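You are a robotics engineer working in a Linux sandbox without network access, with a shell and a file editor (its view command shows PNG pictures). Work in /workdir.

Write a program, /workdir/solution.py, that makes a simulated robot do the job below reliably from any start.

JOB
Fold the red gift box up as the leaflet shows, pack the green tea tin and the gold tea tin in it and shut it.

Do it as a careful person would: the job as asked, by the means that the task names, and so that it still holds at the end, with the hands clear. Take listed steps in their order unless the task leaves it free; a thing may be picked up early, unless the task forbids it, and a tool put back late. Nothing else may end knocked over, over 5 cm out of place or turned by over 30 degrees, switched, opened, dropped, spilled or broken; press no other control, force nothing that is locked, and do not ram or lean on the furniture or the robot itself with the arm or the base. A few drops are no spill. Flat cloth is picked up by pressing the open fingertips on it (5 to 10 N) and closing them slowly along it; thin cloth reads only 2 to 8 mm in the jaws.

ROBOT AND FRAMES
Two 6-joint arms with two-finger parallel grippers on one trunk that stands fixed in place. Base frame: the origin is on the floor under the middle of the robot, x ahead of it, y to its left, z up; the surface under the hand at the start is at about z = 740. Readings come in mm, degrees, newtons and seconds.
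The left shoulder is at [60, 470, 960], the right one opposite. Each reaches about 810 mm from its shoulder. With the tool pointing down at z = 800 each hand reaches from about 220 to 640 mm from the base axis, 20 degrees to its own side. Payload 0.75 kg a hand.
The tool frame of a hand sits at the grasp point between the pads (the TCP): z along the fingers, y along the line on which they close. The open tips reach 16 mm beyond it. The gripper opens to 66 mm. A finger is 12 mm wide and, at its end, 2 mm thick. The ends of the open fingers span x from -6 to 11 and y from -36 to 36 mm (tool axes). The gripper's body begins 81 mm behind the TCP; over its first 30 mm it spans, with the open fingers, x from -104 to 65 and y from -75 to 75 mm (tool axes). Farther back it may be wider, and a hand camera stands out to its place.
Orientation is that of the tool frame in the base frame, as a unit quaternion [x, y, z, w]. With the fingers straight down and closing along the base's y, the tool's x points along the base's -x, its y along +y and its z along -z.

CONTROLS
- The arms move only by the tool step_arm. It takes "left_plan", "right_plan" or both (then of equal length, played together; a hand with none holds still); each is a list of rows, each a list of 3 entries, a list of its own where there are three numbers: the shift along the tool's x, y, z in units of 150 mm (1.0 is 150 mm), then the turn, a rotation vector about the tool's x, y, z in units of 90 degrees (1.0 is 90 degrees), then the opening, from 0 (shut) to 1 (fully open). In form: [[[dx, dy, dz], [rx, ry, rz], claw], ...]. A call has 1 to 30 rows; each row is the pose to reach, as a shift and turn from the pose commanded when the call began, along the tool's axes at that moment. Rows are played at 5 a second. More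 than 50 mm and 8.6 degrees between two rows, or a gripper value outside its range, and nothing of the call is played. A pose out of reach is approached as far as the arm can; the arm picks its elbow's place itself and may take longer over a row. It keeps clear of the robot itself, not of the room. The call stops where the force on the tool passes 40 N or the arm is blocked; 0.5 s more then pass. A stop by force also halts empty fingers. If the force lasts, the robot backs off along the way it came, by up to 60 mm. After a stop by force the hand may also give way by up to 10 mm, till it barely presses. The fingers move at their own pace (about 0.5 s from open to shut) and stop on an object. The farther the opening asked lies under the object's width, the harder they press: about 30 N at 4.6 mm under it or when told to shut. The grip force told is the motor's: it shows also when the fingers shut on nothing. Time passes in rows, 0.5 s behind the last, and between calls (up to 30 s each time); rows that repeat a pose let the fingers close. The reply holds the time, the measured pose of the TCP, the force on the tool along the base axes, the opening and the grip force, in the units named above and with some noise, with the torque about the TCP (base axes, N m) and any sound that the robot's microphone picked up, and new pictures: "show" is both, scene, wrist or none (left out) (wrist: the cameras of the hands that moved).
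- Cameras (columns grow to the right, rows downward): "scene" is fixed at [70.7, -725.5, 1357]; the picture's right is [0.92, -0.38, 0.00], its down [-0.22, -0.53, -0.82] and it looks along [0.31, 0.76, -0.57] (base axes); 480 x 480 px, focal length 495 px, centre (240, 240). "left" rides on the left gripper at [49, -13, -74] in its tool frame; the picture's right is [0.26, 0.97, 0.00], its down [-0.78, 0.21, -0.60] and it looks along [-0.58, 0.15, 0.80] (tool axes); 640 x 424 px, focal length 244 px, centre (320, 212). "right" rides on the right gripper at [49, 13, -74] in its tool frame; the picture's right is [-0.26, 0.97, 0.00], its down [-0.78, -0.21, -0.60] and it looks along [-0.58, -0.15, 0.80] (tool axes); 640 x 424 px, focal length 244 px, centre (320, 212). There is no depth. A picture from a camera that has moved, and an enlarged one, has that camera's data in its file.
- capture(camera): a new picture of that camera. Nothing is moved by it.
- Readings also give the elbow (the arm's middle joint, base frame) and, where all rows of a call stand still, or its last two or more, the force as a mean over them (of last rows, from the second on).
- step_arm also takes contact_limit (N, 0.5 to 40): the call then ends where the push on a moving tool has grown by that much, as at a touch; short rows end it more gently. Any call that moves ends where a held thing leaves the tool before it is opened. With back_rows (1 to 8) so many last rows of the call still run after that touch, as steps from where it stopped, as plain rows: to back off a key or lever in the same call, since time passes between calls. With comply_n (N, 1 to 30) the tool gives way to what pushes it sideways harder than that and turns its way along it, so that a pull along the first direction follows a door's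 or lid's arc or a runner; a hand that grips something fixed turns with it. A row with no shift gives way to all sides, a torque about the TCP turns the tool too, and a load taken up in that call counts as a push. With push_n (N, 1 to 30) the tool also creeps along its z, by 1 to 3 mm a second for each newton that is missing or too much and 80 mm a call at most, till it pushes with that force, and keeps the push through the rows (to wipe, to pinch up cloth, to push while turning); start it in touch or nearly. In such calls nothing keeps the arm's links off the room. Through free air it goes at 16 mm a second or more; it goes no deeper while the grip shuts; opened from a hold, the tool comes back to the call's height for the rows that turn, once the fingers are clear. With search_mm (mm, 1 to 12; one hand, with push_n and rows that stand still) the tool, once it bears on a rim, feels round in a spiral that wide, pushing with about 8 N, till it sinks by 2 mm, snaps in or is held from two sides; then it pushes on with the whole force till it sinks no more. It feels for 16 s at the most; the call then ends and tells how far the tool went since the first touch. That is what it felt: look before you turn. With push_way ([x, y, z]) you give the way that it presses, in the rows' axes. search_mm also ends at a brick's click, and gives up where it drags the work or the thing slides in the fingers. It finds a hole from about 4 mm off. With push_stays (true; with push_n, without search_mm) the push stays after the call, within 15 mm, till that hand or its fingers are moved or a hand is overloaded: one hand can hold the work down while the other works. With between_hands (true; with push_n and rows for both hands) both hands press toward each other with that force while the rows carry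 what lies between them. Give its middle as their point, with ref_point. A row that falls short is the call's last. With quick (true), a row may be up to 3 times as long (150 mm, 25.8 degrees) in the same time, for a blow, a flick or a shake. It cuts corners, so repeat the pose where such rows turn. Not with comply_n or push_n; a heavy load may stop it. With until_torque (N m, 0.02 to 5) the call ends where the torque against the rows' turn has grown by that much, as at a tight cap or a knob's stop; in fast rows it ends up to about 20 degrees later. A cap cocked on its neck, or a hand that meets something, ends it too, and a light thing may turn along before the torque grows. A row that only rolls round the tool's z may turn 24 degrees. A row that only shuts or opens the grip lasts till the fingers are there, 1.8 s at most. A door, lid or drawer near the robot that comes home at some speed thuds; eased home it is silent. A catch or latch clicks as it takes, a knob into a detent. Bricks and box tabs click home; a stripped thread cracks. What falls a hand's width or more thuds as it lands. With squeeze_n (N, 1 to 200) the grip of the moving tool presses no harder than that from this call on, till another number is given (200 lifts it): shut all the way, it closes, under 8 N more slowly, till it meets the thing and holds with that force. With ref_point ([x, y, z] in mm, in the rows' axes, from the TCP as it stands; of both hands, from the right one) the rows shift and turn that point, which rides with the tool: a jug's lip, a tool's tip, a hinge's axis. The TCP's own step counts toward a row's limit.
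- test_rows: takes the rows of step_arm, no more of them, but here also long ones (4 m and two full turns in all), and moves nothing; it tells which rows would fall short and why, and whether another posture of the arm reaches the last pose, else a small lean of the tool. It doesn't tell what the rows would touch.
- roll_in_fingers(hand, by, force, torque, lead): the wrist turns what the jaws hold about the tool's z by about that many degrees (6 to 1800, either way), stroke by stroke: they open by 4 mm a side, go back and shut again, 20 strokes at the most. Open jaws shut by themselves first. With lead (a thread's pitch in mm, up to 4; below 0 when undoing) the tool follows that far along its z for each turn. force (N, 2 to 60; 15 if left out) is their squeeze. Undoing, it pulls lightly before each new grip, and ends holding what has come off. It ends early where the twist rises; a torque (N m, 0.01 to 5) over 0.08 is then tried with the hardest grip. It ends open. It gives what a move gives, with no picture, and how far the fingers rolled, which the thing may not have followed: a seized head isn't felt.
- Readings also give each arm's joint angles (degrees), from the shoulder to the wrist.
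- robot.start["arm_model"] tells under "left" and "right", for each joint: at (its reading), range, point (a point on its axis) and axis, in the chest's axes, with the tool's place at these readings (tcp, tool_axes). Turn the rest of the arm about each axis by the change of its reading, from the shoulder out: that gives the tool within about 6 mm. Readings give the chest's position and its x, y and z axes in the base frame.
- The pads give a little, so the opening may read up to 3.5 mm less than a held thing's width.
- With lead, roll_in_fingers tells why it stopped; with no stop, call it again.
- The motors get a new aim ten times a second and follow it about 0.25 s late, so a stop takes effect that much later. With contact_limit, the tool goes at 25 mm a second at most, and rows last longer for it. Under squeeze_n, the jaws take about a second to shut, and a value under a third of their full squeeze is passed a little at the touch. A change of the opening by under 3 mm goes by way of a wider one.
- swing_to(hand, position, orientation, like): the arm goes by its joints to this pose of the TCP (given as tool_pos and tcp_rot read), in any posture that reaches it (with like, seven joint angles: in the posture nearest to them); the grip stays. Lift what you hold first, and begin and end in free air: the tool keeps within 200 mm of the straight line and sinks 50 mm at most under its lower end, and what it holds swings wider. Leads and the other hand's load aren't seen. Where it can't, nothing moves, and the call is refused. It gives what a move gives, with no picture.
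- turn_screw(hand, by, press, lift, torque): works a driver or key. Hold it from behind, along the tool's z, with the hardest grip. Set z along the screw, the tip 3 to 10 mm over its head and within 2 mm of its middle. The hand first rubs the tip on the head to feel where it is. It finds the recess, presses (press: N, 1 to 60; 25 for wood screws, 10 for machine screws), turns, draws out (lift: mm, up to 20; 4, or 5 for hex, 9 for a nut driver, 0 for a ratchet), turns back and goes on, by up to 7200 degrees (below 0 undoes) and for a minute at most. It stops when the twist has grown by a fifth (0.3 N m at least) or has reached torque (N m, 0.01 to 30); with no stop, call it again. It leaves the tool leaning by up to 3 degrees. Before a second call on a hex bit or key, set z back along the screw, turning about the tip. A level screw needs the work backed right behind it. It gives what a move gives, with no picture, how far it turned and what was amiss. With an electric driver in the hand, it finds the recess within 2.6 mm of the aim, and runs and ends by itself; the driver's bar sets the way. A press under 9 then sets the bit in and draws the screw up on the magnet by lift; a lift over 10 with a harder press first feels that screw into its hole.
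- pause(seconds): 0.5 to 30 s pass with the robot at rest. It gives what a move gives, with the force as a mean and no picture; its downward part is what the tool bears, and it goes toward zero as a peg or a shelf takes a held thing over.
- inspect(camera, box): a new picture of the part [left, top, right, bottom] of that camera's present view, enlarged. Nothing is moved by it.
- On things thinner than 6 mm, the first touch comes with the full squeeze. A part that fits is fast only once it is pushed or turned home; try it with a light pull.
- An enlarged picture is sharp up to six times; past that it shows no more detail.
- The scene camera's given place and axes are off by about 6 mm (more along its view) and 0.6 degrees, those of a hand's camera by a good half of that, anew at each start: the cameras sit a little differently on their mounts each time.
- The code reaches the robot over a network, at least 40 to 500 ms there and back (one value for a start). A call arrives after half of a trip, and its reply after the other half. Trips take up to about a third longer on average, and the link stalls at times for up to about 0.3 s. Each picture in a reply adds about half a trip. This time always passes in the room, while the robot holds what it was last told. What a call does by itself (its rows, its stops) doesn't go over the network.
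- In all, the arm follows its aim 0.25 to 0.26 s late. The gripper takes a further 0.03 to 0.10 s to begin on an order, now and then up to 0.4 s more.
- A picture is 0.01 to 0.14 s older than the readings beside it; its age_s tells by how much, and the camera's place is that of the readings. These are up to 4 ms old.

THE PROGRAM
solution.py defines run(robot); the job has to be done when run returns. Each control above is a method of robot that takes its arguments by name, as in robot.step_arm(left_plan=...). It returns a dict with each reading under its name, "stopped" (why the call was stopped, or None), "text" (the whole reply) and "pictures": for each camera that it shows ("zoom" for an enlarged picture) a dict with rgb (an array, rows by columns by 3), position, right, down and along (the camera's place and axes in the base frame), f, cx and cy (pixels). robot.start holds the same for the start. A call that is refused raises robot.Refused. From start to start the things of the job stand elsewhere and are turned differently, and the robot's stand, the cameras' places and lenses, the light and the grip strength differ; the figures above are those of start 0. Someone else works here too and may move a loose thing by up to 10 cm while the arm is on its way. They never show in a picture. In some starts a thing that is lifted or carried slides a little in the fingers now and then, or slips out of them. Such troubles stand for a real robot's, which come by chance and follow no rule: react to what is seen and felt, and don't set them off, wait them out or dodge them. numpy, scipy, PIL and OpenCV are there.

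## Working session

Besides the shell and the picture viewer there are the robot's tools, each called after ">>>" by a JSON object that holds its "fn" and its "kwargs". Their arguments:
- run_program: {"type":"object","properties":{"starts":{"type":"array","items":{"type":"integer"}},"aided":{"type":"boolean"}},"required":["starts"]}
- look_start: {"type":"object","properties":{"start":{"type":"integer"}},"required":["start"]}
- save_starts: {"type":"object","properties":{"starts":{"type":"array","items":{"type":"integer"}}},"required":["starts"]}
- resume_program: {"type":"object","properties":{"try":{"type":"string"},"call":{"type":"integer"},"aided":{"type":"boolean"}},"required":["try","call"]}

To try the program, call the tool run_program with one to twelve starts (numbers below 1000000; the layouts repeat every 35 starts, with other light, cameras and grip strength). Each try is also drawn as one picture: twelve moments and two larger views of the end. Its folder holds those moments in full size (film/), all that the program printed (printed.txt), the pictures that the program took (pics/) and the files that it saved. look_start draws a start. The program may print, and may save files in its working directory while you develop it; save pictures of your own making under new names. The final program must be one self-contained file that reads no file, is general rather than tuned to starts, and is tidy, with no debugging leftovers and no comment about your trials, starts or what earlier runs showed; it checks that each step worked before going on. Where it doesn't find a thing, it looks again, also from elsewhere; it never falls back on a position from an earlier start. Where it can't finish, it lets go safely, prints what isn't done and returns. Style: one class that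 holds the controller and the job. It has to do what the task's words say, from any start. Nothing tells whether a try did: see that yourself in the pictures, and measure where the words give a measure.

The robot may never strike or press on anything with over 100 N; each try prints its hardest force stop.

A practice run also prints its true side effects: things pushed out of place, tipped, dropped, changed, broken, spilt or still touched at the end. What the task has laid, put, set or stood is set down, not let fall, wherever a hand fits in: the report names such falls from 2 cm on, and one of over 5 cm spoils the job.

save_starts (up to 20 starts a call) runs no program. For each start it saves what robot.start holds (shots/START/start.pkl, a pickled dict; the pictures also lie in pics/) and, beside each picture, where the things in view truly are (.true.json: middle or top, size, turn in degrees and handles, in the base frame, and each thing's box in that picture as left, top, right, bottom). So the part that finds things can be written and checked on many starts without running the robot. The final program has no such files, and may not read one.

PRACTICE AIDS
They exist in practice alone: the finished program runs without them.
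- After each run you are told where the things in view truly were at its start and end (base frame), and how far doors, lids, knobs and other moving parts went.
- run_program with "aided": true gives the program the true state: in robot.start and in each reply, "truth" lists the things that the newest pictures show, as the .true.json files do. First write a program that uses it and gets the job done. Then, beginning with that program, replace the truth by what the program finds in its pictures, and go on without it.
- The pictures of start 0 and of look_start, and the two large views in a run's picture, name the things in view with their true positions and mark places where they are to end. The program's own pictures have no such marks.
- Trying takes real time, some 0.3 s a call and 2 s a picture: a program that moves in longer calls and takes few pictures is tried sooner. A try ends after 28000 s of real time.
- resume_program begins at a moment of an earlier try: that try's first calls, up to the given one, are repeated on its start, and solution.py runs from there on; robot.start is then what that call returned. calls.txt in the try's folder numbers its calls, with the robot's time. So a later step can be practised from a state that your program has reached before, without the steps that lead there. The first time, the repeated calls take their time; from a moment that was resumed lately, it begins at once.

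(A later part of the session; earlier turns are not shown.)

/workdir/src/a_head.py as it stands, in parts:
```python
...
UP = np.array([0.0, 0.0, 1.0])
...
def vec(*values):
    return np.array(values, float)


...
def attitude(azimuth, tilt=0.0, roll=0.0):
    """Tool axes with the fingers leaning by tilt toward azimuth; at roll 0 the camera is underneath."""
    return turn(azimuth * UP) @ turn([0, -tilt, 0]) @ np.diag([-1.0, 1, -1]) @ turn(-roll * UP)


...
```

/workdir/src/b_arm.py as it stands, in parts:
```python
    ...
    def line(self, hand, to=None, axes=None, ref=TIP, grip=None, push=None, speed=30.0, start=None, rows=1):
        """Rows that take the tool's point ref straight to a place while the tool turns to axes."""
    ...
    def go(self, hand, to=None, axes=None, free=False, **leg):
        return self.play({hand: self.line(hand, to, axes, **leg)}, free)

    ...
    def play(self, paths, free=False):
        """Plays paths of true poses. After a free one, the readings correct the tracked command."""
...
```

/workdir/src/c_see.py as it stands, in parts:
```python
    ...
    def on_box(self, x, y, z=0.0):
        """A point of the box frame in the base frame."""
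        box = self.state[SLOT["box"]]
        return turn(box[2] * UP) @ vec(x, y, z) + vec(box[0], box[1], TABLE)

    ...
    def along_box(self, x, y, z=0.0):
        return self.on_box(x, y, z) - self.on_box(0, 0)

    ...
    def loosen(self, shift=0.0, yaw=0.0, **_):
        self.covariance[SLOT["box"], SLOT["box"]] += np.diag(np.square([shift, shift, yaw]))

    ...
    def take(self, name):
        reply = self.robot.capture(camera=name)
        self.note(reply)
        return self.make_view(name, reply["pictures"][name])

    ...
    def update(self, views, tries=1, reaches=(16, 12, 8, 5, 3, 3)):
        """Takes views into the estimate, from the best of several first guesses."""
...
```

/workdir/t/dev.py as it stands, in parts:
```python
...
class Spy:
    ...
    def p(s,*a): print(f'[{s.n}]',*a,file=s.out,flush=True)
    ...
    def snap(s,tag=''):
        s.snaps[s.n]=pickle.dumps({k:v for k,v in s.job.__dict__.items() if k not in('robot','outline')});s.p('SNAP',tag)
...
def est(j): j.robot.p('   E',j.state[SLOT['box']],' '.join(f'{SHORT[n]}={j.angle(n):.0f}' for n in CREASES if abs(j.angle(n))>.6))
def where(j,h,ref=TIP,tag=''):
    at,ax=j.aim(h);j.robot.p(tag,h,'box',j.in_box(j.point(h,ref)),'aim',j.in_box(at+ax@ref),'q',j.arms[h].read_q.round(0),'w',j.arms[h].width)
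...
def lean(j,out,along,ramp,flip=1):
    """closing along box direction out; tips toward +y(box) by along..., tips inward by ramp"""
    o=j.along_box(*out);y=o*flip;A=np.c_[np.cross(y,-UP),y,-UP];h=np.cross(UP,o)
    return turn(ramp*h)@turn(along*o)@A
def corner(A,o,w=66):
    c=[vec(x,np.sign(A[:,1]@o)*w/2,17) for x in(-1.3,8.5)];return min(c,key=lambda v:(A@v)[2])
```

```bash
cd /workdir && cat src/a_head.py src/b_arm.py
```

```text
"""Folds a die-cut gift box, packs two tea tins in it and shuts it.

Lengths are in mm, angles in degrees, forces in N. The box frame has its origin on the table
under the middle of the box's floor, x toward a side wall and y toward the lid.
"""
from types import SimpleNamespace

import cv2
import numpy as np
from scipy.spatial.transform import Rotation

HANDS = ("left", "right")
SIDE_OF = {"left": 1, "right": -1}
TABLE = 740.0
UP = np.array([0.0, 0.0, 1.0])

# The hand, in tool axes; the right one is the mirror image of the left one.
OPENING = 66.0
TIP = np.array([3.6, 0.0, 16.0])
CAMERA_AT = np.array([48.6, -13.0, -73.8])
CAMERA_AXES = np.array([[0.2562, -0.7758, -0.5766], [0.9666, 0.2054, 0.1530], [-0.0003, -0.5965, 0.8026]])
FINGER_EDGES = [((9.5, 8.0, 7.5), (8.4, 0.4, 15.6)), ((8.4, 0.0, 16.0), (-1.2, 0.0, 16.0)),
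                ((-1.2, 0.0, 16.0), (-4.2, 0.0, -4.0))]
JOINT_STIFFNESS = np.array([2.5, 5.0, 5.5, 0.8, 1.5, 0.5])  # N m per degree


def mirror_x(outline):
    return [(-x, y) for x, y in outline[::-1]]


def mirror_y(outline):
    return [(x, -y) for x, y in outline[::-1]]


def both_halves(outline):
    return outline + mirror_x(outline)


# The flat blank. Each panel: its parent, a point on its crease, the crease's axis, its outline.
CARD = 2.8
SIDE = [(86.5, -78.2), (139.7, -78.2), (139.7, 78.2), (86.5, 78.2)]
EAR = [(89.5, 78.2), (138.1, 78.2), (138.1, 119.3), (127, 138), (89.5, 138)]
WING = [(82.2, 140), (96, 146), (111.3, 163), (126.6, 190), (126.6, 265), (82.2, 281)]
PANELS = {
    "floor": (None, None, None, both_halves([(86.5, -81.6), (86.5, 81.6)])),
    "side+": ("floor", (86.5, 0), (0, -1), SIDE),
    "side-": ("floor", (-86.5, 0), (0, 1), mirror_x(SIDE)),
    "front ear+": ("side+", (0, -78.2), (-1, 0), mirror_y(EAR)),
    "front ear-": ("side-", (0, -78.2), (-1, 0), mirror_x(mirror_y(EAR))),
    "back ear+": ("side+", (0, 78.2), (1, 0), EAR),
    "back ear-": ("side-", (0, 78.2), (1, 0), mirror_x(EAR)),
    "front": ("floor", (0, -81.6), (-1, 0), both_halves([(87, -134.7), (87, -81.6)])),
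    "top": ("front", (0, -134.7), (-1, 0), both_halves([(84, -141.4), (84, -134.7)])),
    "inner": ("top", (0, -141.4), (-1, 0), both_halves(
        [(31, -193.3), (33, -196.3), (63, -196.3), (65, -193.3), (82.8, -193.3), (82.8, -141.4)])),
    "back": ("floor", (0, 81.6), (1, 0), both_halves([(86.5, 81.6), (86.5, 134.7)])),
    "lid": ("back", (0, 134.7), (1, 0), both_halves([(82.2, 134.7), (82.2, 287.7)])),
    "wing+": ("lid", (82.2, 0), (0, -1), WING),
    "wing-": ("lid", (-82.2, 0), (0, 1), mirror_x(WING)),
    "flap": ("lid", (0, 287.7), (1, 0), both_halves([(76.7, 287.7), (65.7, 332.7)])),
}
NAMES = list(PANELS)
CREASES = NAMES[1:]

# Places in the estimated state: per arm six joint offsets and its camera's shift and turn,
# the scene camera's shift and turn, the box's x, y and yaw, and the angles of the creases.
SLOT = {"left": slice(0, 12), "right": slice(12, 24), "scene": slice(24, 30), "box": slice(30, 33)}
SLOT.update({name: 33 + k for k, name in enumerate(CREASES)})
STATE_SIZE = 33 + len(CREASES)


class Failure(Exception):
    """A step of the job could not be done."""


def vec(*values):
    return np.array(values, float)


def norm(v):
    return float(np.linalg.norm(v))


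def unit(v):
    return np.asarray(v, float) / norm(v)


def turn(degrees):
    """Rotation matrix of a rotation vector in degrees."""
    return Rotation.from_rotvec(np.radians(degrees)).as_matrix()


def turn_of(matrix):
    return np.degrees(Rotation.from_matrix(matrix).as_rotvec())


def wrap(degrees):
    return (degrees + 180) % 360 - 180


def heading(v):
    return float(np.degrees(np.arctan2(v[1], v[0])))


def attitude(azimuth, tilt=0.0, roll=0.0):
    """Tool axes with the fingers leaning by tilt toward azimuth; at roll 0 the camera is underneath."""
    return turn(azimuth * UP) @ turn([0, -tilt, 0]) @ np.diag([-1.0, 1, -1]) @ turn(-roll * UP)


def project(camera, points):
    """Pixels and depths of points."""
    local = (points - camera.at) @ camera.axes
    return camera.centre + camera.f * local[..., :2] / np.maximum(local[..., 2:], 1), local[..., 2]


def sample(image, pixels):
    pixels = np.clip(np.atleast_3d(pixels.T).T, -9, 9000).astype(np.float32)
    return cv2.remap(image, pixels[..., 0], pixels[..., 1], cv2.INTER_LINEAR,
                     borderMode=cv2.BORDER_CONSTANT, borderValue=np.nan)


class GiftBoxJob:
    """The controller of both arms, the estimate of the scene, and the steps of the job."""

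    def __init__(self, robot):
        self.robot = robot
        self.arms = {hand: self.make_arm(hand, robot.start) for hand in HANDS}
        self.state = np.zeros(STATE_SIZE)
        per_arm = [1.2, 1, 1, 4, 1.5, 3, 4, 4, 4, 0.4, 0.4, 0.4]
        self.covariance = np.diag(np.square(per_arm * 2 + [6, 6, 6, 0.5, 0.5, 0.5] + [50, 50, 10] + [0.2] * 14))
        self.note(robot.start)
        for arm in self.arms.values():
            arm.commanded = arm.read_pose
            arm.q = arm.read_q.copy()
        self.outline = self.outline_samples()

    # ------------------------------------------------------------------ arms

    @staticmethod
    def make_arm(hand, start):
        model, moving = start["arm_model"][hand], [0, 1, 3, 4, 5, 6]
        chest, axes = np.array(start["chest position"]), np.array(start["chest axes"], float).T
        joint_axes = np.array(model["axis"])[moving] @ axes.T
        return SimpleNamespace(
            hand=hand, moving=moving, at=np.array(model["at"])[moving], range=np.array(model["range"])[moving],
            points=np.array(model["point"])[moving] @ axes.T + chest,
            axes=joint_axes / np.linalg.norm(joint_axes, axis=1)[:, None],
            tcp=axes @ model["tcp"] + chest,
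            tool=Rotation.from_matrix(axes @ np.array(model["tool_axes"]).T).as_matrix(),
            sense=np.zeros(6), grip=1.0, push=np.zeros(3), in_step=True)

    @staticmethod
    def forward(arm, q):
        """The tool's position and axes, the Jacobian (per radian) and a point on each joint."""
        turns = turn(arm.axes * (q - arm.at)[:, None])
        axes, shift, lines, points = np.eye(3), np.zeros(3), np.zeros((6, 3)), np.zeros((6, 3))
        for j in range(6):
            lines[j], points[j] = axes @ arm.axes[j], axes @ arm.points[j] + shift
            axes = axes @ turns[j]
            shift = points[j] - axes @ arm.points[j]
        at = axes @ arm.tcp + shift
        return at, axes @ arm.tool, np.vstack([np.cross(lines, at - points).T, lines.T]), points

    def inverse(self, arm, at, axes, q):
        """Joint angles near q for a pose, and by how much they miss it."""
        q = np.array(q, float)
        for _ in range(25):
            got, got_axes, jacobian, _ = self.forward(arm, q)
            miss = np.r_[at - got, 200 * np.radians(turn_of(axes @ got_axes.T))]
            if norm(miss) < 0.05:
                break
            jacobian[3:] *= 200
            step = np.degrees(np.linalg.solve(jacobian.T @ jacobian + 9 * np.eye(6), jacobian.T @ miss))
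            q += step * min(1, 20 / (np.abs(step).max() + 1e-9))
        return q, norm(miss)

    def note(self, reply):
        for hand, arm in self.arms.items():
            if hand + "_tool_pos" in reply:
                arm.read_pose = (vec(*reply[hand + "_tool_pos"]),
                                 Rotation.from_quat(reply[hand + "_tcp_rot"]).as_matrix())
                angles = np.array(reply[hand + "_joint angles"])[arm.moving]
                arm.read_q = np.clip(self.inverse(arm, *arm.read_pose, angles)[0], angles - 0.15, angles + 0.15)
                arm.width = reply[hand + "_grip_width"]

    def offsets(self, hand):
        return self.state[SLOT[hand]][:6]

    def pose(self, hand):
        """Where the tool truly is."""
        return self.forward(self.arms[hand], self.arms[hand].read_q + self.offsets(hand))[:2]

    def aim(self, hand):
        """Where the tool was last meant to be."""
        return self.forward(self.arms[hand], self.arms[hand].q + self.offsets(hand))[:2]

    def point(self, hand, ref=TIP):
        at, axes = self.pose(hand)
        return at + axes @ ref

    def lead(self, arm, q, sense, push):
        """How far the command must lead the joints to overcome their friction and to push."""
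        _, _, jacobian, points = self.forward(arm, q)
        rising = vec(0.14, 0.7, 0.4, 0, 0.05, 0)
        falling = vec(-0.14, -0.1 - 0.0032 * norm((points[4] - points[1])[:2]), -0.2, 0, -0.2, 0)
        return (rising + falling + (rising - falling) * sense) / 2 + jacobian[:3].T @ push / 1000 / JOINT_STIFFNESS

    def line(self, hand, to=None, axes=None, ref=TIP, grip=None, push=None, speed=30.0, start=None, rows=1):
        """Rows that take the tool's point ref straight to a place while the tool turns to axes."""
        arm = self.arms[hand]
        at0, axes0, grip0, push0 = start or (*self.aim(hand), arm.grip, arm.push)
        begin = at0 + axes0 @ ref
        way = np.zeros(3) if to is None else to - begin
        spin = np.zeros(3) if axes is None else turn_of(axes0.T @ axes)
        more = np.zeros(3) if push is None else push - push0
        count = max(rows, int(np.ceil(max(norm(way) / speed, norm(spin) / min(7.0, 0.7 * speed)))))
        path = []
        for part in np.arange(1, count + 1) / count:
            now = axes0 @ turn(spin * part)
            path.append((begin + way * part - now @ ref, now, grip0 if grip is None else grip, push0 + more * part))
        return path

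    def route(self, hand, *legs):
        """Rows through several legs, each given as the arguments of line."""
        path = []
        for leg in legs:
            path += self.line(hand, start=path[-1] if path else None, **leg)
        return path

    def go(self, hand, to=None, axes=None, free=False, **leg):
        return self.play({hand: self.line(hand, to, axes, **leg)}, free)

    def joint_path(self, hand, path, q=None):
        """Joint readings along a path of true poses, or None where the arm cannot follow it."""
        arm, offsets, joints = self.arms[hand], self.offsets(hand), []
        q = arm.q if q is None else q
        for at, axes, *_ in path:
            q, miss = self.inverse(arm, at, axes, q + offsets)
            q -= offsets
            if miss > 1 or q[2] < 27 or np.any(q < arm.range[:, 0] + 2) or np.any(q > arm.range[:, 1] - 2):
                return None
            joints.append(q)
        return joints

    def play(self, paths, free=False):
        """Plays paths of true poses. After a free one, the readings correct the tracked command."""
        count, commands = max(len(path) for path in paths.values()), {}
        plans = {hand: self.joint_path(hand, path) for hand, path in paths.items()}
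        for hand, joints in plans.items():
            if joints is None:
                raise Failure(f"the {hand} arm does not reach")
        for hand, path in paths.items():
            arm, commands[hand] = self.arms[hand], []
            for q, (_, _, grip, push) in zip(plans[hand], path):
                arm.sense = np.clip(arm.sense + (q - arm.q) / 0.12, -1, 1)
                arm.q, arm.grip, arm.push = q, grip, push
                commands[hand].append((*self.forward(arm, q + self.lead(arm, q, arm.sense, push))[:2], grip))
            commands[hand] += commands[hand][-1:] * (count - len(path))
        done = self.send(commands)
        for hand in paths:
            arm = self.arms[hand]
            if not done:
                arm.q, arm.push, arm.commanded, arm.in_step = arm.read_q.copy(), np.zeros(3), arm.read_pose, False
            elif free:
                at, axes = self.forward(arm, arm.read_q + self.lead(arm, arm.read_q, arm.sense, arm.push))[:2]
                gain, (old_at, old_axes) = 0.3 if arm.in_step else 1.0, arm.commanded
                arm.commanded = (old_at + gain * (at - old_at), old_axes @ turn(gain * turn_of(old_axes.T @ axes)))
                arm.in_step = True
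        return done

    def send(self, commands):
        """Cuts commanded poses into rows and calls; tells whether all were played."""
        rows, last = {hand: [] for hand in commands}, {hand: self.arms[hand].commanded for hand in commands}
        for poses in zip(*commands.values()):
            steps = [(pose[0] - last[hand][0], turn_of(last[hand][1].T @ pose[1])) for hand, pose in zip(rows, poses)]
            parts = int(max(max(norm(shift) / 48, norm(spin) / 8.4) for shift, spin in steps)) + 1
            for hand, pose, (shift, spin) in zip(rows, poses, steps):
                at, axes = last[hand]
                rows[hand] += [(at + shift * k / parts, axes @ turn(spin * k / parts), pose[2])
                               for k in range(1, parts + 1)]
                last[hand] = pose[:2]
        while any(rows.values()):
            count, plans = 30, {}
            for hand, left_over in rows.items():
                axes = self.arms[hand].commanded[1]
                turned = [norm(turn_of(axes.T @ row[1])) > 160 for row in left_over]
                count = min(count, turned.index(True) if any(turned) else len(turned))
            for hand in rows:
                (at, axes), batch, rows[hand] = self.arms[hand].commanded, rows[hand][:count], rows[hand][count:]
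                plans[hand + "_plan"] = [[(axes.T @ (to - at) / 150).tolist(), (turn_of(axes.T @ now) / 90).tolist(),
                                          float(grip)] for to, now, grip in batch]
                self.arms[hand].commanded = batch[-1][:2]
            reply = self.robot.step_arm(**plans)
            self.note(reply)
            if reply["stopped"] or "out of reach" in reply["text"]:
                return False
        return True
```

```bash
cd /workdir && cat src/c_see.py
```

```text
    # ------------------------------------------------------------------ seeing the box

    def box_frames(self, state=None):
        """For each panel the rotation and shift from the flat blank (z = 0 in mid card) to the base frame."""
        state = self.state if state is None else state
        x, y, yaw = state[SLOT["box"]]
        frames = {"floor": (turn(yaw * UP), vec(x, y, TABLE + CARD / 2))}
        for name in CREASES:
            parent, pivot, axis, _ = PANELS[name]
            (axes, at), pivot, fold = frames[parent], vec(*pivot, 0), turn(state[SLOT[name]] * vec(*axis, 0))
            frames[name] = (axes @ fold, at + axes @ (pivot - fold @ pivot))
        return frames

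    def on_box(self, x, y, z=0.0):
        """A point of the box frame in the base frame."""
        box = self.state[SLOT["box"]]
        return turn(box[2] * UP) @ vec(x, y, z) + vec(box[0], box[1], TABLE)

    def in_box(self, point):
        return turn(-self.state[SLOT["box"]][2] * UP) @ (point - self.on_box(0, 0))

    def along_box(self, x, y, z=0.0):
        return self.on_box(x, y, z) - self.on_box(0, 0)

    def angle(self, name):
        return self.state[SLOT[name]]

    def loosen(self, shift=0.0, yaw=0.0, **_):
        self.covariance[SLOT["box"], SLOT["box"]] += np.diag(np.square([shift, shift, yaw]))

    def expect(self, name, angle, spread):
        """Forgets what was known of a crease."""
        slot = SLOT[name]
        self.state[slot] = angle
        self.covariance[slot, :] = self.covariance[:, slot] = 0
        self.covariance[slot, slot] = spread ** 2

    @staticmethod
    def outline_samples():
        """Points along the panels' edges, on both faces: panel numbers, places and directions."""
        rows = []
        for number, name in enumerate(NAMES):
            corners = np.array(PANELS[name][3], float)
            for a, b in zip(corners, np.roll(corners, -1, 0)):
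                count = int(norm(b - a) / 4.5)
                rows += [(number, *(a + (b - a) * (k + 0.5) / count), z, *unit(b - a), 0)
                         for k in range(count) for z in (-CARD / 2, CARD / 2)]
        rows = np.array(rows)
        return SimpleNamespace(panel=rows[:, 0].astype(int), at=rows[:, 1:4], along=rows[:, 4:7])

    def outline_points(self, frames, chosen=slice(None)):
        panel = self.outline.panel[chosen]
        axes, at = (np.array([frames[name][k] for name in NAMES])[panel] for k in (0, 1))
        return (np.einsum("nij,nj->ni", axes, self.outline.at[chosen]) + at,
                np.einsum("nij,nj->ni", axes, self.outline.along[chosen]))

    def make_view(self, name, picture):
        rgb = cv2.GaussianBlur(picture["rgb"].astype(np.float32), (0, 0), 0.7)
        bright = rgb.max(2)
        view = SimpleNamespace(name=name, picture=picture, rgb=rgb, bright=bright, slack=np.zeros(6),
                               red=(rgb[..., 0] - rgb[..., 1:].max(2)) / (bright + 12))
        if name in HANDS:
            view.q, view.width = self.arms[name].read_q.copy(), self.arms[name].width
        return view

    def take(self, name):
        reply = self.robot.capture(camera=name)
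        self.note(reply)
        return self.make_view(name, reply["pictures"][name])

    def camera(self, view, state=None):
        """The camera of a view; slack is what this one picture's place differs by from the model's."""
        own, picture = (self.state if state is None else state)[SLOT[view.name]], view.picture
        if view.name in HANDS:
            tool_at, tool_axes = self.forward(self.arms[view.name], view.q + own[:6])[:2]
            flip = SIDE_OF[view.name]
            at = tool_at + tool_axes @ (CAMERA_AT * [1, flip, 1] + own[6:9])
            axes = tool_axes @ turn(own[9:]) @ (CAMERA_AXES * np.outer([1, flip, 1], [flip, 1, 1]))
        else:
            at = picture["position"] + own[:3]
            axes = turn(own[3:]) @ np.array([picture["right"], picture["down"], picture["along"]]).T
        return SimpleNamespace(at=at + view.slack[:3], axes=turn(view.slack[3:]) @ axes, f=picture["f"],
                               centre=vec(picture["cx"], picture["cy"]) - 0.5)

    @staticmethod
    def silhouette(camera, frames, shape):
        """The box's mask at twice the picture's size."""
        mask = np.zeros((2 * shape[0], 2 * shape[1]), np.uint8)
        for name, (axes, at) in frames.items():
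            for z in (-CARD / 2, 0, CARD / 2):
                corners = np.array([(x, y, z) for x, y in PANELS[name][3]]) @ axes.T + at
                depth, kept = (corners - camera.at) @ camera.axes[:, 2] - 8, []
                for k in range(len(corners)):
                    if depth[k - 1] * depth[k] < 0:
                        kept.append(corners[k] + (corners[k - 1] - corners[k]) * depth[k] / (depth[k] - depth[k - 1]))
                    if depth[k] > 0:
                        kept.append(corners[k])
                if len(kept) > 2:
                    pixels = 2 * project(camera, np.array(kept))[0] + 0.5
                    cv2.fillPoly(mask, [np.round(8 * pixels).astype(np.int32)], 1, shift=3)
        return mask

    def match_outline(self, view, camera, frames, reach):
        """Samples on the box's silhouette, the edges found near them in the picture, and their normals."""
        points, along = self.outline_points(frames)
        pixels, depth = project(camera, points)
        tangent = project(camera, points + along)[0] - pixels
        normal = tangent[:, ::-1] * [1, -1] / (np.linalg.norm(tangent, axis=1)[:, None] + 1e-9)
        size = np.array(view.red.shape[::-1])
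        mask = self.silhouette(camera, frames, view.red.shape)

        def covered(distance):
            spot = np.clip(np.round(2 * (pixels + normal * distance) + 0.5).astype(int), 0, 2 * size - 1)
            return mask[spot[:, 1], spot[:, 0]] > 0

        ahead, behind = (covered(s) | covered(2.5 * s) | covered(4 * s) for s in (1, -1))
        seen = (depth > 20) & np.all((pixels > 3) & (pixels < size - 4), axis=1)
        chosen = np.flatnonzero(seen & ((~ahead & covered(-1)) | (~behind & covered(1))))
        normal[ahead] *= -1
        if not len(chosen):
            return chosen, np.zeros((0, 2)), np.zeros((0, 2))
        steps = np.arange(-reach - 3, reach + 3.01, 0.5)
        ray = pixels[chosen, None] + normal[chosen, None] * steps[:, None]
        red, bright = sample(view.red, ray), sample(view.bright, ray)
        level = 0.45 * (red[:, :-10] + red[:, 10:])
        edge = ((red[:, :-10] > 0.36) & (red[:, 10:] < 0.25) & (bright[:, 10:] > 0.55 * bright[:, :-10])
                & (red[:, 4:-6] >= level) & (red[:, 5:-5] < level))
        found = edge.any(1)
        rows, k = np.flatnonzero(found), np.where(edge, np.abs(steps[5:-5]), 1e9).argmin(1)[found]
        before, after = red[rows, k + 4], red[rows, k + 5]
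        distance = steps[k + 4] + 0.5 * (before - level[rows, k]) / (before - after)
        chosen = chosen[found]
        return chosen, pixels[chosen] + normal[chosen] * distance[:, None], normal[chosen]

    def linearise(self, view, state, frames, reach):
        """Pixel misses of a view and their derivatives by the state and by the view's slack."""
        camera = self.camera(view, state)
        chosen, edges, normal = self.match_outline(view, camera, frames, reach)
        points = self.outline_points(frames, chosen)[0]
        pixels, depth = project(camera, points)
        local = np.c_[normal * camera.f, -np.sum(normal * (pixels - camera.centre), 1)] / depth[:, None]
        by_point = local @ camera.axes.T
        by_camera = -np.c_[by_point, np.radians(np.cross(points - camera.at, by_point))]
        by_state = np.zeros((len(chosen), STATE_SIZE))
        for slot in range(STATE_SIZE)[SLOT[view.name]]:
            moved = self.camera(view, state + 0.01 * (np.arange(STATE_SIZE) == slot))
            by_state[:, slot] = by_camera @ np.r_[moved.at - camera.at, turn_of(moved.axes @ camera.axes.T)] / 0.01
        by_state[:, SLOT["box"]] = np.c_[by_point[:, :2],
                                         np.radians(np.cross(points - frames["floor"][1], by_point)[:, 2])]
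        for number, name in enumerate(NAMES):
            own = self.outline.panel[chosen] == number
            while name != "floor" and own.any():
                (parent, pivot, axis, _), (axes, at) = PANELS[name], frames[name]
                lever = np.cross(points[own] - axes @ vec(*pivot, 0) - at, by_point[own])
                by_state[own, SLOT[name]] = np.radians(lever @ axes @ vec(*axis, 0))
                name = parent
        return np.sum((pixels - edges) * normal, 1), by_state, by_camera

    def fit(self, views, reaches=(16, 12, 8, 5, 3, 3), guess=None):
        """Refines the state by the box's outline in some views; gives state, covariance and matches."""
        state = (self.state if guess is None else guess).copy()
        size = STATE_SIZE + 6 * len(views)
        prior = np.zeros((size, size))
        prior[:STATE_SIZE, :STATE_SIZE] = np.linalg.inv(self.covariance)
        slack = [[1.2] * 3 + [0.25] * 3 if view.name in HANDS else [0.3] * 3 + [0.02] * 3 for view in views]
        prior[STATE_SIZE:, STATE_SIZE:] = np.diag(np.ravel(slack) ** -2.0)
        for view in views:
            view.slack = np.zeros(6)
        for reach in reaches:
            frames, misses, slopes = self.box_frames(state), [], []
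            for k, view in enumerate(views):
                miss, by_state, by_slack = self.linearise(view, state, frames, reach)
                slope = np.zeros((len(miss), size))
                slope[:, :STATE_SIZE], slope[:, STATE_SIZE + 6 * k:STATE_SIZE + 6 * k + 6] = by_state, by_slack
                view.matches = int(np.sum(np.abs(miss) < 1.5))
                misses.append(miss)
                slopes.append(slope)
            miss, slope, step = np.concatenate(misses), np.vstack(slopes), np.zeros(size)
            strayed = np.concatenate([state - self.state] + [view.slack for view in views])
            for _ in range(4):
                weight = 1 / (1 + ((miss + slope @ step) / (reach / 3)) ** 2) / (1 + reach / 3) ** 2
                information = prior + slope.T @ (slope * weight[:, None])
                step = -np.linalg.solve(information, prior @ strayed + slope.T @ (weight * miss))
            state += step[:STATE_SIZE]
            for k, view in enumerate(views):
                view.slack = view.slack + step[STATE_SIZE + 6 * k:][:6]
        return state, np.linalg.inv(information)[:STATE_SIZE, :STATE_SIZE], sum(view.matches for view in views)

    def agreement(self, views, state):
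        """How many more red pixels than other ones the box covers; the dark robot does not count."""
        frames, score = self.box_frames(state), 0
        for view in views:
            mask = self.silhouette(self.camera(view, state), frames, view.red.shape)[::2, ::2] > 0
            score += np.sum(view.red[mask] > 0.3) - np.sum((view.red[mask] < 0.2) & (view.bright[mask] > 70))
        return score

    def update(self, views, tries=1, reaches=(16, 12, 8, 5, 3, 3)):
        """Takes views into the estimate, from the best of several first guesses."""
        random, best = np.random.default_rng(0), None
        for k in range(tries):
            guess = random.multivariate_normal(self.state, self.covariance) if k else self.state
            state, covariance, matches = self.fit(views, reaches, guess)
            score = self.agreement(views, state) if tries > 1 else 0
            if best is None or score > best[0]:
                best = (score, state, covariance, matches, [(view.slack, view.matches) for view in views])
        _, self.state, self.covariance, matches, per_view = best
        for view, (slack, count) in zip(views, per_view):
            view.slack, view.matches = slack, count
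        return matches

    def calibrate_mount(self, view):
        """Finds how a hand's camera sits, from the edges of the open fingers' tips."""
        slots = np.arange(STATE_SIZE)[SLOT[view.name]][6:]
        at, axes = self.forward(self.arms[view.name], view.q + self.offsets(view.name))[:2]
        points, along = [], []
        for side in (1, -1):
            for a, b in np.array(FINGER_EDGES):
                for part in np.linspace(0.2, 0.8, 8):
                    points.append(at + axes @ ((a + part * (b - a) + [0, view.width / 2, 0]) * [1, side, 1]))
                    along.append(axes @ (unit(b - a) * [1, side, 1]))
        points, along, light = np.array(points), np.array(along), np.log(view.bright + 10)

        def seen_with(mount):
            state = self.state.copy()
            state[slots] = mount
            return project(self.camera(view, state), points)[0], project(self.camera(view, state), points + along)[0]

        mount = self.state[slots].copy()
        pixels, ahead = seen_with(mount)
        normal = (ahead - pixels)[:, ::-1] * [1, -1] / np.linalg.norm(ahead - pixels, axis=1)[:, None]
        shifts = np.mgrid[-36:37, -36:37].reshape(2, -1).T
        edges = np.zeros_like(pixels)
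        for half in (slice(0, 24), slice(24, 48)):
            normal[half] *= np.sign(np.sum(normal[half] * (pixels[half] - pixels[half].mean(0)), 1))[:, None]
            spots = pixels[half] + shifts[:, None]
            contrast = sample(light, spots + 2.5 * normal[half]) - sample(light, spots - 2.5 * normal[half])
            edges[half] = spots[np.nansum(np.minimum(contrast, 0.7), 1).argmax()]
        steps = np.arange(-5, 5.01, 0.25)
        rise = np.diff(sample(view.bright, edges[:, None] + normal[:, None] * steps[:, None]))
        rise = np.maximum(rise - 0.5 * rise.max(1, keepdims=True), 0) + 1e-9
        edges += normal * (rise @ (steps[1:] - 0.125) / rise.sum(1))[:, None]
        prior = np.linalg.inv(self.covariance[np.ix_(slots, slots)])
        for scale in (10, 3, 1, 1):
            misses = np.array([np.sum((seen_with(mount + 0.01 * nudge)[0] - edges) * normal, 1)
                               for nudge in np.eye(7, 6, -1)])
            miss, slope = misses[0], (misses[1:] - misses[0]).T / 0.01
            weight = 0.25 / (1 + (miss / scale) ** 2)
            information = prior + slope.T @ (slope * weight[:, None])
            mount -= np.linalg.solve(information, prior @ (mount - self.state[slots]) + slope.T @ (weight * miss))
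        if np.mean(np.abs(miss) < 1.2) < 0.75:
            return False
        self.state[slots], self.covariance[np.ix_(slots, slots)] = mount, np.linalg.inv(information)
        return True

    def find_blank(self, views):
        """A first place for the flat blank: the one that best covers what is red on the table."""
        cell, total, weight = 6.0, 0, 0
        xs, ys = np.meshgrid(np.arange(60, 860, cell), np.arange(-620, 620, cell))
        for view in views:
            pixels, depth = project(self.camera(view), np.stack([xs, ys, 0 * xs + TABLE], -1))
            red, bright = sample(view.red, pixels), sample(view.bright, pixels)
            known = ((depth > 0) & ((red > 0.3) | (bright > 70))) * (1.0 if view.name == "scene" else 0.3)
            total, weight = total + known * np.where(red > 0.3, 1.0, -1.0), weight + known
        evidence, best = np.pad(total / np.maximum(weight, 1), 60).astype(np.float32), (-1e9,)
        for yaw in range(0, 360, 3):
            shape = np.zeros((121, 121), np.float32)
            for *_, corners in PANELS.values():
                spots = np.array(corners) @ turn(yaw * UP)[:2, :2].T / cell + 60
                cv2.fillPoly(shape, [np.round(spots * 8).astype(np.int32)], 1, shift=3)
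            shape = 1.7 * shape - 0.7 * cv2.dilate(shape, np.ones((7, 7)))
            _, score, _, (column, row) = cv2.minMaxLoc(cv2.matchTemplate(evidence, shape, cv2.TM_CCORR))
            best = max(best, (score, xs[row, column], ys[row, column], yaw))
        self.state[SLOT["box"]] = best[1:]
        return best[0] * cell ** 2
```

```bash
cd /workdir && cat t/dev.py t/build.py t/x3.py t/w.py t/o.sh
```

```text
# ---- development aids
import pickle, base64, zlib, time
np.set_printoptions(precision=1, suppress=True, linewidth=200)
NAME={'right side':'side+','left side':'side-','right front ear':'front ear+','left front ear':'front ear-','right back ear':'back ear+','left back ear':'back ear-','front wall':'front','wall top':'top','inner wall':'inner','back wall':'back','lid':'lid','right lid wing':'wing+','left lid wing':'wing-','lid flap':'flap'}
SHORT={n:''.join(w[0] for w in n.split())+n[-1] if n[-1] in '+-' else n for n in CREASES}
def truth_of(r):
    T={x['name'].replace('red gift box ',''):x for x in r.get('truth') or []};b=T.get('red gift box')
    return (b['centre'][:2]+[b['yaw'],b['tilt']] if b else None),{NAME[k]:v['now'] for k,v in T.items() if k in NAME},T
class Spy:
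    def __init__(s,robot,n=0):
        s.r=robot;s.start=robot.start;s.n=n;s.log=[];s.Refused=robot.Refused;s.job=None;s.out=open('out.txt','w');s.snaps={}
    def p(s,*a): print(f'[{s.n}]',*a,file=s.out,flush=True)
    def __getattr__(s,name):
        def f(**k):
            r=getattr(s.r,name)(**k);s.n+=1;s.last=r
            for c,p in r.get('pictures',{}).items(): s.log.append((s.n,c,p,r.get('truth'),{h:(a.read_q.copy(),a.width) for h,a in s.job.arms.items()} if s.job else None))
            for l in r['text'].split('\n'):
                if name=='step_arm' and not l.startswith(('left_','right_','chest','clock','left joints','right joints','truth')): s.p('  >',l[:220])
            if r.get('truth') and r.get('pictures'):
                b,a,_=truth_of(r);s.p('   T',b,' '.join(f'{SHORT[n]}={a[n]:.0f}' for n in CREASES if n in a and abs(a[n])>.6))
            return r
        return f
    def snap(s,tag=''):
        s.snaps[s.n]=pickle.dumps({k:v for k,v in s.job.__dict__.items() if k not in('robot','outline')});s.p('SNAP',tag)
    def close(s): pickle.dump((s.start,s.log,s.snaps),open('log.pkl','wb'))
def est(j): j.robot.p('   E',j.state[SLOT['box']],' '.join(f'{SHORT[n]}={j.angle(n):.0f}' for n in CREASES if abs(j.angle(n))>.6))
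def where(j,h,ref=TIP,tag=''):
    at,ax=j.aim(h);j.robot.p(tag,h,'box',j.in_box(j.point(h,ref)),'aim',j.in_box(at+ax@ref),'q',j.arms[h].read_q.round(0),'w',j.arms[h].width)
def begin(robot):
    spy=Spy(robot,RESUME[0] if RESUME else 0);j=GiftBoxJob.__new__(GiftBoxJob)
    if RESUME: j.__dict__.update(pickle.loads(zlib.decompress(base64.b64decode(RESUME[1]))));j.robot=spy;j.outline=j.outline_samples()
    else: j.__init__(spy)
    spy.job=j;return j
def run(robot):
    j=begin(robot)
    try: experiment(j)
    except Exception:
        import traceback;j.robot.p(traceback.format_exc()[-900:])
    j.robot.snap('end');j.robot.close()
def survey0(j):
    V=[j.make_view(n,p) for n,p in j.robot.start['pictures'].items()];V.sort(key=lambda v:v.name!='scene')
    [j.calibrate_mount(v) for v in V[1:]];j.find_blank(V);j.update(V[:1]);est(j)
    yc=j.on_box(0,65)[1]*.5
    for k,(x,y,z,az,tilt,roll) in enumerate([(350,170,940,-45,10,0),(400,150,860,-65,35,-60),(400,140,860,-30,30,70)]):
        j.play({h:j.line(h,vec(x,s*y+yc,z),attitude(s*az,tilt,s*roll)) for h,s in SIDE_OF.items()},True)
        for h in HANDS:
            v=j.take(h);j.update([v],8 if k==0 else 1,(40,28,18,12,8,5,3,3) if k==0 else (16,12,8,5,3,3));j.robot.p(h,v.matches,v.slack,j.offsets(h))
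        est(j)
    j.robot.snap()
def zoom(j,P,size=90):
    cam=j.camera(SimpleNamespace(name='scene',picture=j.robot.scene0 if 0 else j.scene0,slack=np.zeros(6)));u=project(cam,P)[0];u=np.clip(u,size/2,480-size/2)
    j.robot.inspect(camera='scene',box=[int(u[0]-size/2),int(u[1]-size/2),int(u[0]+size/2),int(u[1]+size/2)])
def finger(side,w=66): return TIP+[0,side*w/2,0]
def lean(j,out,along,ramp,flip=1):
    """closing along box direction out; tips toward +y(box) by along..., tips inward by ramp"""
    o=j.along_box(*out);y=o*flip;A=np.c_[np.cross(y,-UP),y,-UP];h=np.cross(UP,o)
    return turn(ramp*h)@turn(along*o)@A
def corner(A,o,w=66):
    c=[vec(x,np.sign(A[:,1]@o)*w/2,17) for x in(-1.3,8.5)];return min(c,key=lambda v:(A@v)[2])
# build.py EXPERIMENT [RUN CALL]
import sys,glob,pickle,base64,zlib
src=''.join(open(f).read() for f in sorted(glob.glob('src/[a-y]_*.py')))
res=None
if len(sys.argv)>2:
    snaps=pickle.load(open(glob.glob(f'runs/{sys.argv[2]}*/log.pkl')[0],'rb'))[2];n=int(sys.argv[3]) if len(sys.argv)>3 else max(snaps)
    res=(n,base64.b64encode(zlib.compress(snaps[n])).decode());print('resume',glob.glob(f'runs/{sys.argv[2]}*')[0],n)
open('solution.py','w').write(src+open('t/dev.py').read()+f'RESUME={res!r}\n'+open(f't/{sys.argv[1]}.py').read())
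def experiment(j):
    o=j.along_box(-1,0);A=lean(j,(-1,0),-45,10,-1);ref=corner(A,o);j.robot.p(A[:,2],A[:,0],ref)
    j.play({'left':j.line('left',j.on_box(-144,-62,25),A,ref),'right':j.line('right',j.on_box(-50,55,25),attitude(65,40,0),grip=0)},True)
    j.update([j.take('left')]);est(j)
    j.go('right',j.on_box(-50,55,6),speed=10);j.go('right',push=vec(0,0,-14),rows=2);where(j,'right')
    j.go('left',j.on_box(-143,-62,0),ref=ref,speed=8);where(j,'left',ref)
    j.robot.snap();j.take('left')
    j.go('left',j.on_box(-136,-62,0.5),ref=ref,speed=3);where(j,'left',ref);j.take('left');j.robot.snap()
    for a in(6,15,30,45):
        r=48;j.go('left',j.on_box(-86.5-r*np.cos(np.radians(a)),-62,.5+r*np.sin(np.radians(a))),ref=ref,speed=4);where(j,'left',ref);j.take('left');j.robot.snap()
    j.go('left',j.on_box(-150,-62,50),ref=ref,speed=8);j.take('left')
# w.py RUN COLS WIDTH [12l 13s | l | all]
import sys,pickle,glob,cv2;sys.path.insert(0,'t');from mont import mont
L=pickle.load(open(glob.glob(f'runs/{sys.argv[1]}*/log.pkl')[0],'rb'))[1];ims=[]
for n,c,p,*_ in L:
    if {f'{n}{c[0]}',str(n),'all',c[0]}&set(sys.argv[4:]):
        im=p['rgb'].copy();cv2.putText(im,f'{n}{c[0]}',(3,22),0,.8,(0,255,255),2);ims.append(im)
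mont(ims,int(sys.argv[2]),w=int(sys.argv[3]) or None)
d=$(ls -d runs/* | tail -1); echo $d; cat $d/out.txt | tail -${1:-60}; date +%H:%M
```

```bash
cd /workdir && sh t/o.sh 60; ls runs; ls runs/011_start4 runs/011_start4/film; cat runs/011_start4/printed.txt | head -30; cat shots/4/pics/*scene.true.json | head -100
```

```text
runs/011_start4
[9] [-0.1 -0.7 -0.7] [ 0.1 -0.7  0.7] [ -1.3 -33.   17. ]
[11]    T [423.0, 35.0, 180.0, 0] 
[11]    E [424.3  34.2 179.5] 
[13]  right box [-50.9  53.6   6.6] aim [-50.  55.   6.] q [ 43.  48.  85.  57.  17. -70.] w 0.0
[14]  left box [-143.9  -60.9    1.6] aim [-143.  -62.    0.] q [25. 62. 57. 51. 62. 89.] w 66.2
[14] SNAP 
[15]    T [424.0, 36.0, 180.0, 0] 
[16]  left box [-139.9  -61.9    2.8] aim [-136.   -62.     0.5] q [25. 61. 60. 52. 60. 88.] w 65.8
[17]    T [424.0, 36.0, -180.0, 0] s-=2
[17] SNAP 
[18]  left box [-138.1  -63.4    5.8] aim [-134.2  -62.     5.5] q [25. 60. 62. 52. 60. 87.] w 65.8
[19]    T [423.0, 35.0, -179.0, 0] s-=4
[19] SNAP 
[20]  left box [-135.   -63.3   12.3] aim [-132.9  -62.    12.9] q [25. 58. 63. 52. 60. 87.] w 65.8
[21]    T [421.0, 35.0, -178.0, 0] 
[21] SNAP 
[22]  left box [-129.   -60.8   22.9] aim [-128.1  -62.    24.5] q [25. 57. 65. 52. 60. 87.] w 65.8
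[23]    T [421.0, 35.0, -178.0, 0] 
[23] SNAP 
[24]  left box [-120.1  -61.5   34. ] aim [-120.4  -62.    34.4] q [26. 54. 68. 52. 60. 87.] w 65.8
[25]    T [421.0, 35.0, -178.0, 0] 
[25] SNAP 
[27]    T [421.0, 35.0, -178.0, 0] 
[27] SNAP end
17:00
002_start7
004_start9
005_start4
006_start4
007_start4
007_start5
008_start4
009_start4
010_start4
011_start4
runs/011_start4:
calls.txt
film
film.png
log.pkl
out.txt
pics
printed.txt
solution.py

runs/011_start4/film:
00_16s.png
01_16s.png
02_21s.png
03_21s.png
04_21s.png
05_21s.png
06_27s.png
07_27s.png
08_27s.png
09_27s.png
10_32s.png
11_32s.png
{"time_s": 0.0, "things": [{"name": "red gift box", "centre": [423.0, 35.0, 741.0], "size": [173.0, 163.0, 3.0], "yaw": 180.0, "tilt": 0, "foot_top_z": [740.0, 743.0], "box": [198, 235, 309, 311]}, {"name": "green tea tin", "centre": [471.0, 379.0, 750.0], "size": [56.0, 120.0, 20.0], "yaw": 92.0, "tilt": 0, "foot_top_z": [740.0, 760.0], "box": [100, 376, 189, 436]}, {"name": "red gift box inside", "top": [423.0, 33.0, 743.0], "size": [146.0, 126.0], "yaw": 180.0}, {"name": "gold tea tin", "centre": [509.0, -359.0, 750.0], "size": [56.0, 120.0, 20.0], "yaw": -59.0, "tilt": 0, "foot_top_z": [740.0, 760.0], "box": [258, 157, 303, 172]}, {"name": "red gift box right back ear", "centre": [310.0, -73.0, 741.0], "handles": [[314.0, -95.0, 741.0]], "moves": "turns", "axis": [-1.0, 0.0, 0.0], "pivot": [309.0, -43.0, 741.0], "now": 0.0, "shut_open": [90.0, 0.0], "box": [310, 239, 337, 263]}, {"name": "red gift box wall top", "centre": [423.0, 173.0, 741.0], "moves": "turns", "axis": [1.0, 0.0, 0.0], "pivot": [423.0, 169.0, 741.0], "now": -0.0, "shut_open": [90.0, 0.0], "box": [185, 305, 273, 335]}, {"name": "red gift box inner wall", "centre": [424.0, 202.0, 741.0], "handles": [[424.0, 220.0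, 741.0]], "moves": "turns", "axis": [1.0, 0.0, 0.0], "pivot": [423.0, 176.0, 741.0], "now": -0.0, "shut_open": [90.0, 0.0], "box": [173, 308, 272, 358]}, {"name": "red gift box right lid wing", "centre": [320.0, -180.0, 741.0], "handles": [[304.0, -192.0, 741.0]], "moves": "turns", "axis": [0.0, 1.0, 0.0], "pivot": [341.0, -176.0, 741.0], "now": 0.0, "shut_open": [90.0, 0.0], "box": [314, 202, 347, 239]}, {"name": "red gift box front wall", "centre": [423.0, 143.0, 741.0], "moves": "turns", "axis": [1.0, 0.0, 0.0], "pivot": [423.0, 116.0, 741.0], "now": -0.0, "shut_open": [90.0, 0.0], "box": [185, 286, 284, 333]}, {"name": "red gift box right front ear", "centre": [310.0, 142.0, 741.0], "handles": [[315.0, 165.0, 741.0]], "moves": "turns", "axis": [1.0, 0.0, 0.0], "pivot": [310.0, 113.0, 741.0], "now": -0.0, "shut_open": [90.0, 0.0], "box": [276, 310, 311, 342]}, {"name": "red gift box back wall", "centre": [423.0, -74.0, 741.0], "moves": "turns", "axis": [-1.0, 0.0, 0.0], "pivot": [423.0, -47.0, 741.0], "now": -0.0, "shut_open": [90.0, 0.0], "box": [231, 223, 315, 255]}, {"name": "red gift box lid", "centre": [423.0, -177.0, 741.0], "moves": "turns", "axis": [-1.0, 0.0, 0.0], "pivot": [423.0, -100.0, 741.0], "now": 0.0, "shut_open": [90.0, 0.0], "box": [246, 186, 331, 239]}, {"name": "red gift box right side", "centre": [310.0, 35.0, 741.0], "moves": "turns", "axis": [0.0, 1.0, 0.0], "pivot": [337.0, 35.0, 741.0], "now": -0.0, "shut_open": [90.0, 0.0], "box": [284, 256, 333, 319]}, {"name": "red gift box left front ear", "centre": [536.0, 142.0, 741.0], "handles": [[526.0, 165.0, 741.0]], "moves": "turns", "axis": [1.0, 0.0, 0.0], "pivot": [537.0, 113.0, 741.0], "now": -0.0, "shut_open": [90.0, 0.0], "box": [165, 278, 197, 306]}, {"name": "red gift box lid flap", "centre":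 [422.0, -275.0, 741.0], "handles": [[422.0, -290.0, 741.0]], "moves": "turns", "axis": [-1.0, 0.0, 0.0], "pivot": [422.0, -253.0, 741.0], "now": 0.0, "shut_open": [90.0, 0.0], "box": [273, 178, 329, 200]}, {"name": "red gift box left lid wing", "centre": [525.0, -180.0, 741.0], "handles": [[542.0, -193.0, 741.0]], "moves": "turns", "axis": [0.0, -1.0, 0.0], "pivot": [505.0, -177.0, 741.0], "now": 0.0, "shut_open": [90.0, 0.0], "box": [237, 198, 252, 215]}]}
```

View /workdir/t/m.png

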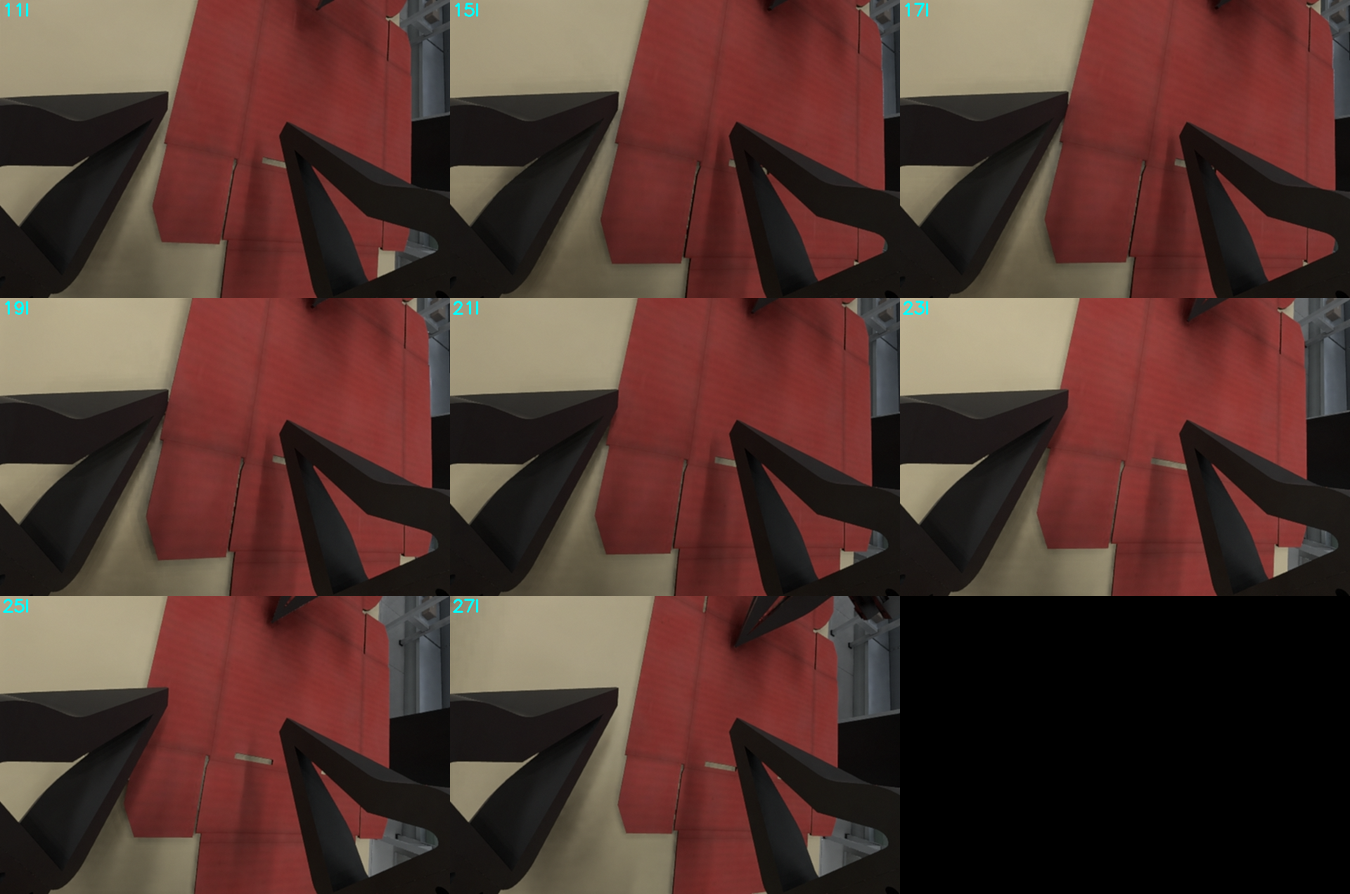

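View /workdir/start0/pics/000_scene.png

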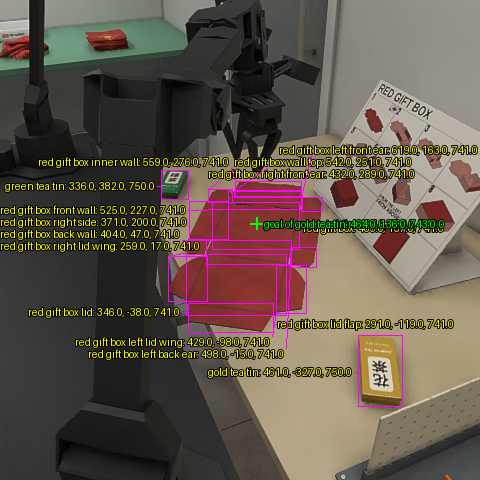

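```bash
cd /workdir && cat > t/x4.py <<'E'
def experiment(j):
    Y=-45
    o=j.along_box(-1,0);A=lean(j,(-1,0),-42,3,-1);ref=corner(A,o);j.robot.p(A[:,2],A[:,0],ref)
    j.play({'left':j.line('left',j.on_box(-144,Y,25),A,ref),'right':j.line('right',j.on_box(10,Y+10,25),attitude(65,42,0),grip=0)},True)
    j.update([j.take('left')]);est(j)
    j.go('right',j.on_box(10,Y+10,5),speed=10);j.go('right',push=vec(0,0,-18),rows=2);where(j,'right')
    j.loosen(3,1);j.update([j.take('left')]);est(j)
    j.go('left',j.on_box(-143,Y,0),ref=ref,speed=8,push=vec(0,0,-3));where(j,'left',ref)
    j.robot.snap();j.take('left')
    j.go('left',j.on_box(-139.7,Y,0),ref=ref,push=-9*o+vec(0,0,-3),rows=4);where(j,'left',ref);j.take('left');j.robot.snap()
    for a in(3,8,15,25,40):
        r=53.2;c,s=np.cos(np.radians(a)),np.sin(np.radians(a))
        j.go('left',j.on_box(-86.5-r*c,Y,r*s),ref=ref,speed=3,push=9*(-o*c-UP*s)+1*UP);where(j,'left',ref);j.take('left');j.robot.snap()
    j.go('left',j.on_box(-150,Y,50),ref=ref,speed=8,push=vec(0,0,0));j.take('left')
E
python3 t/build.py x4 008 9
```

```text
resume runs/008_start4 9
```

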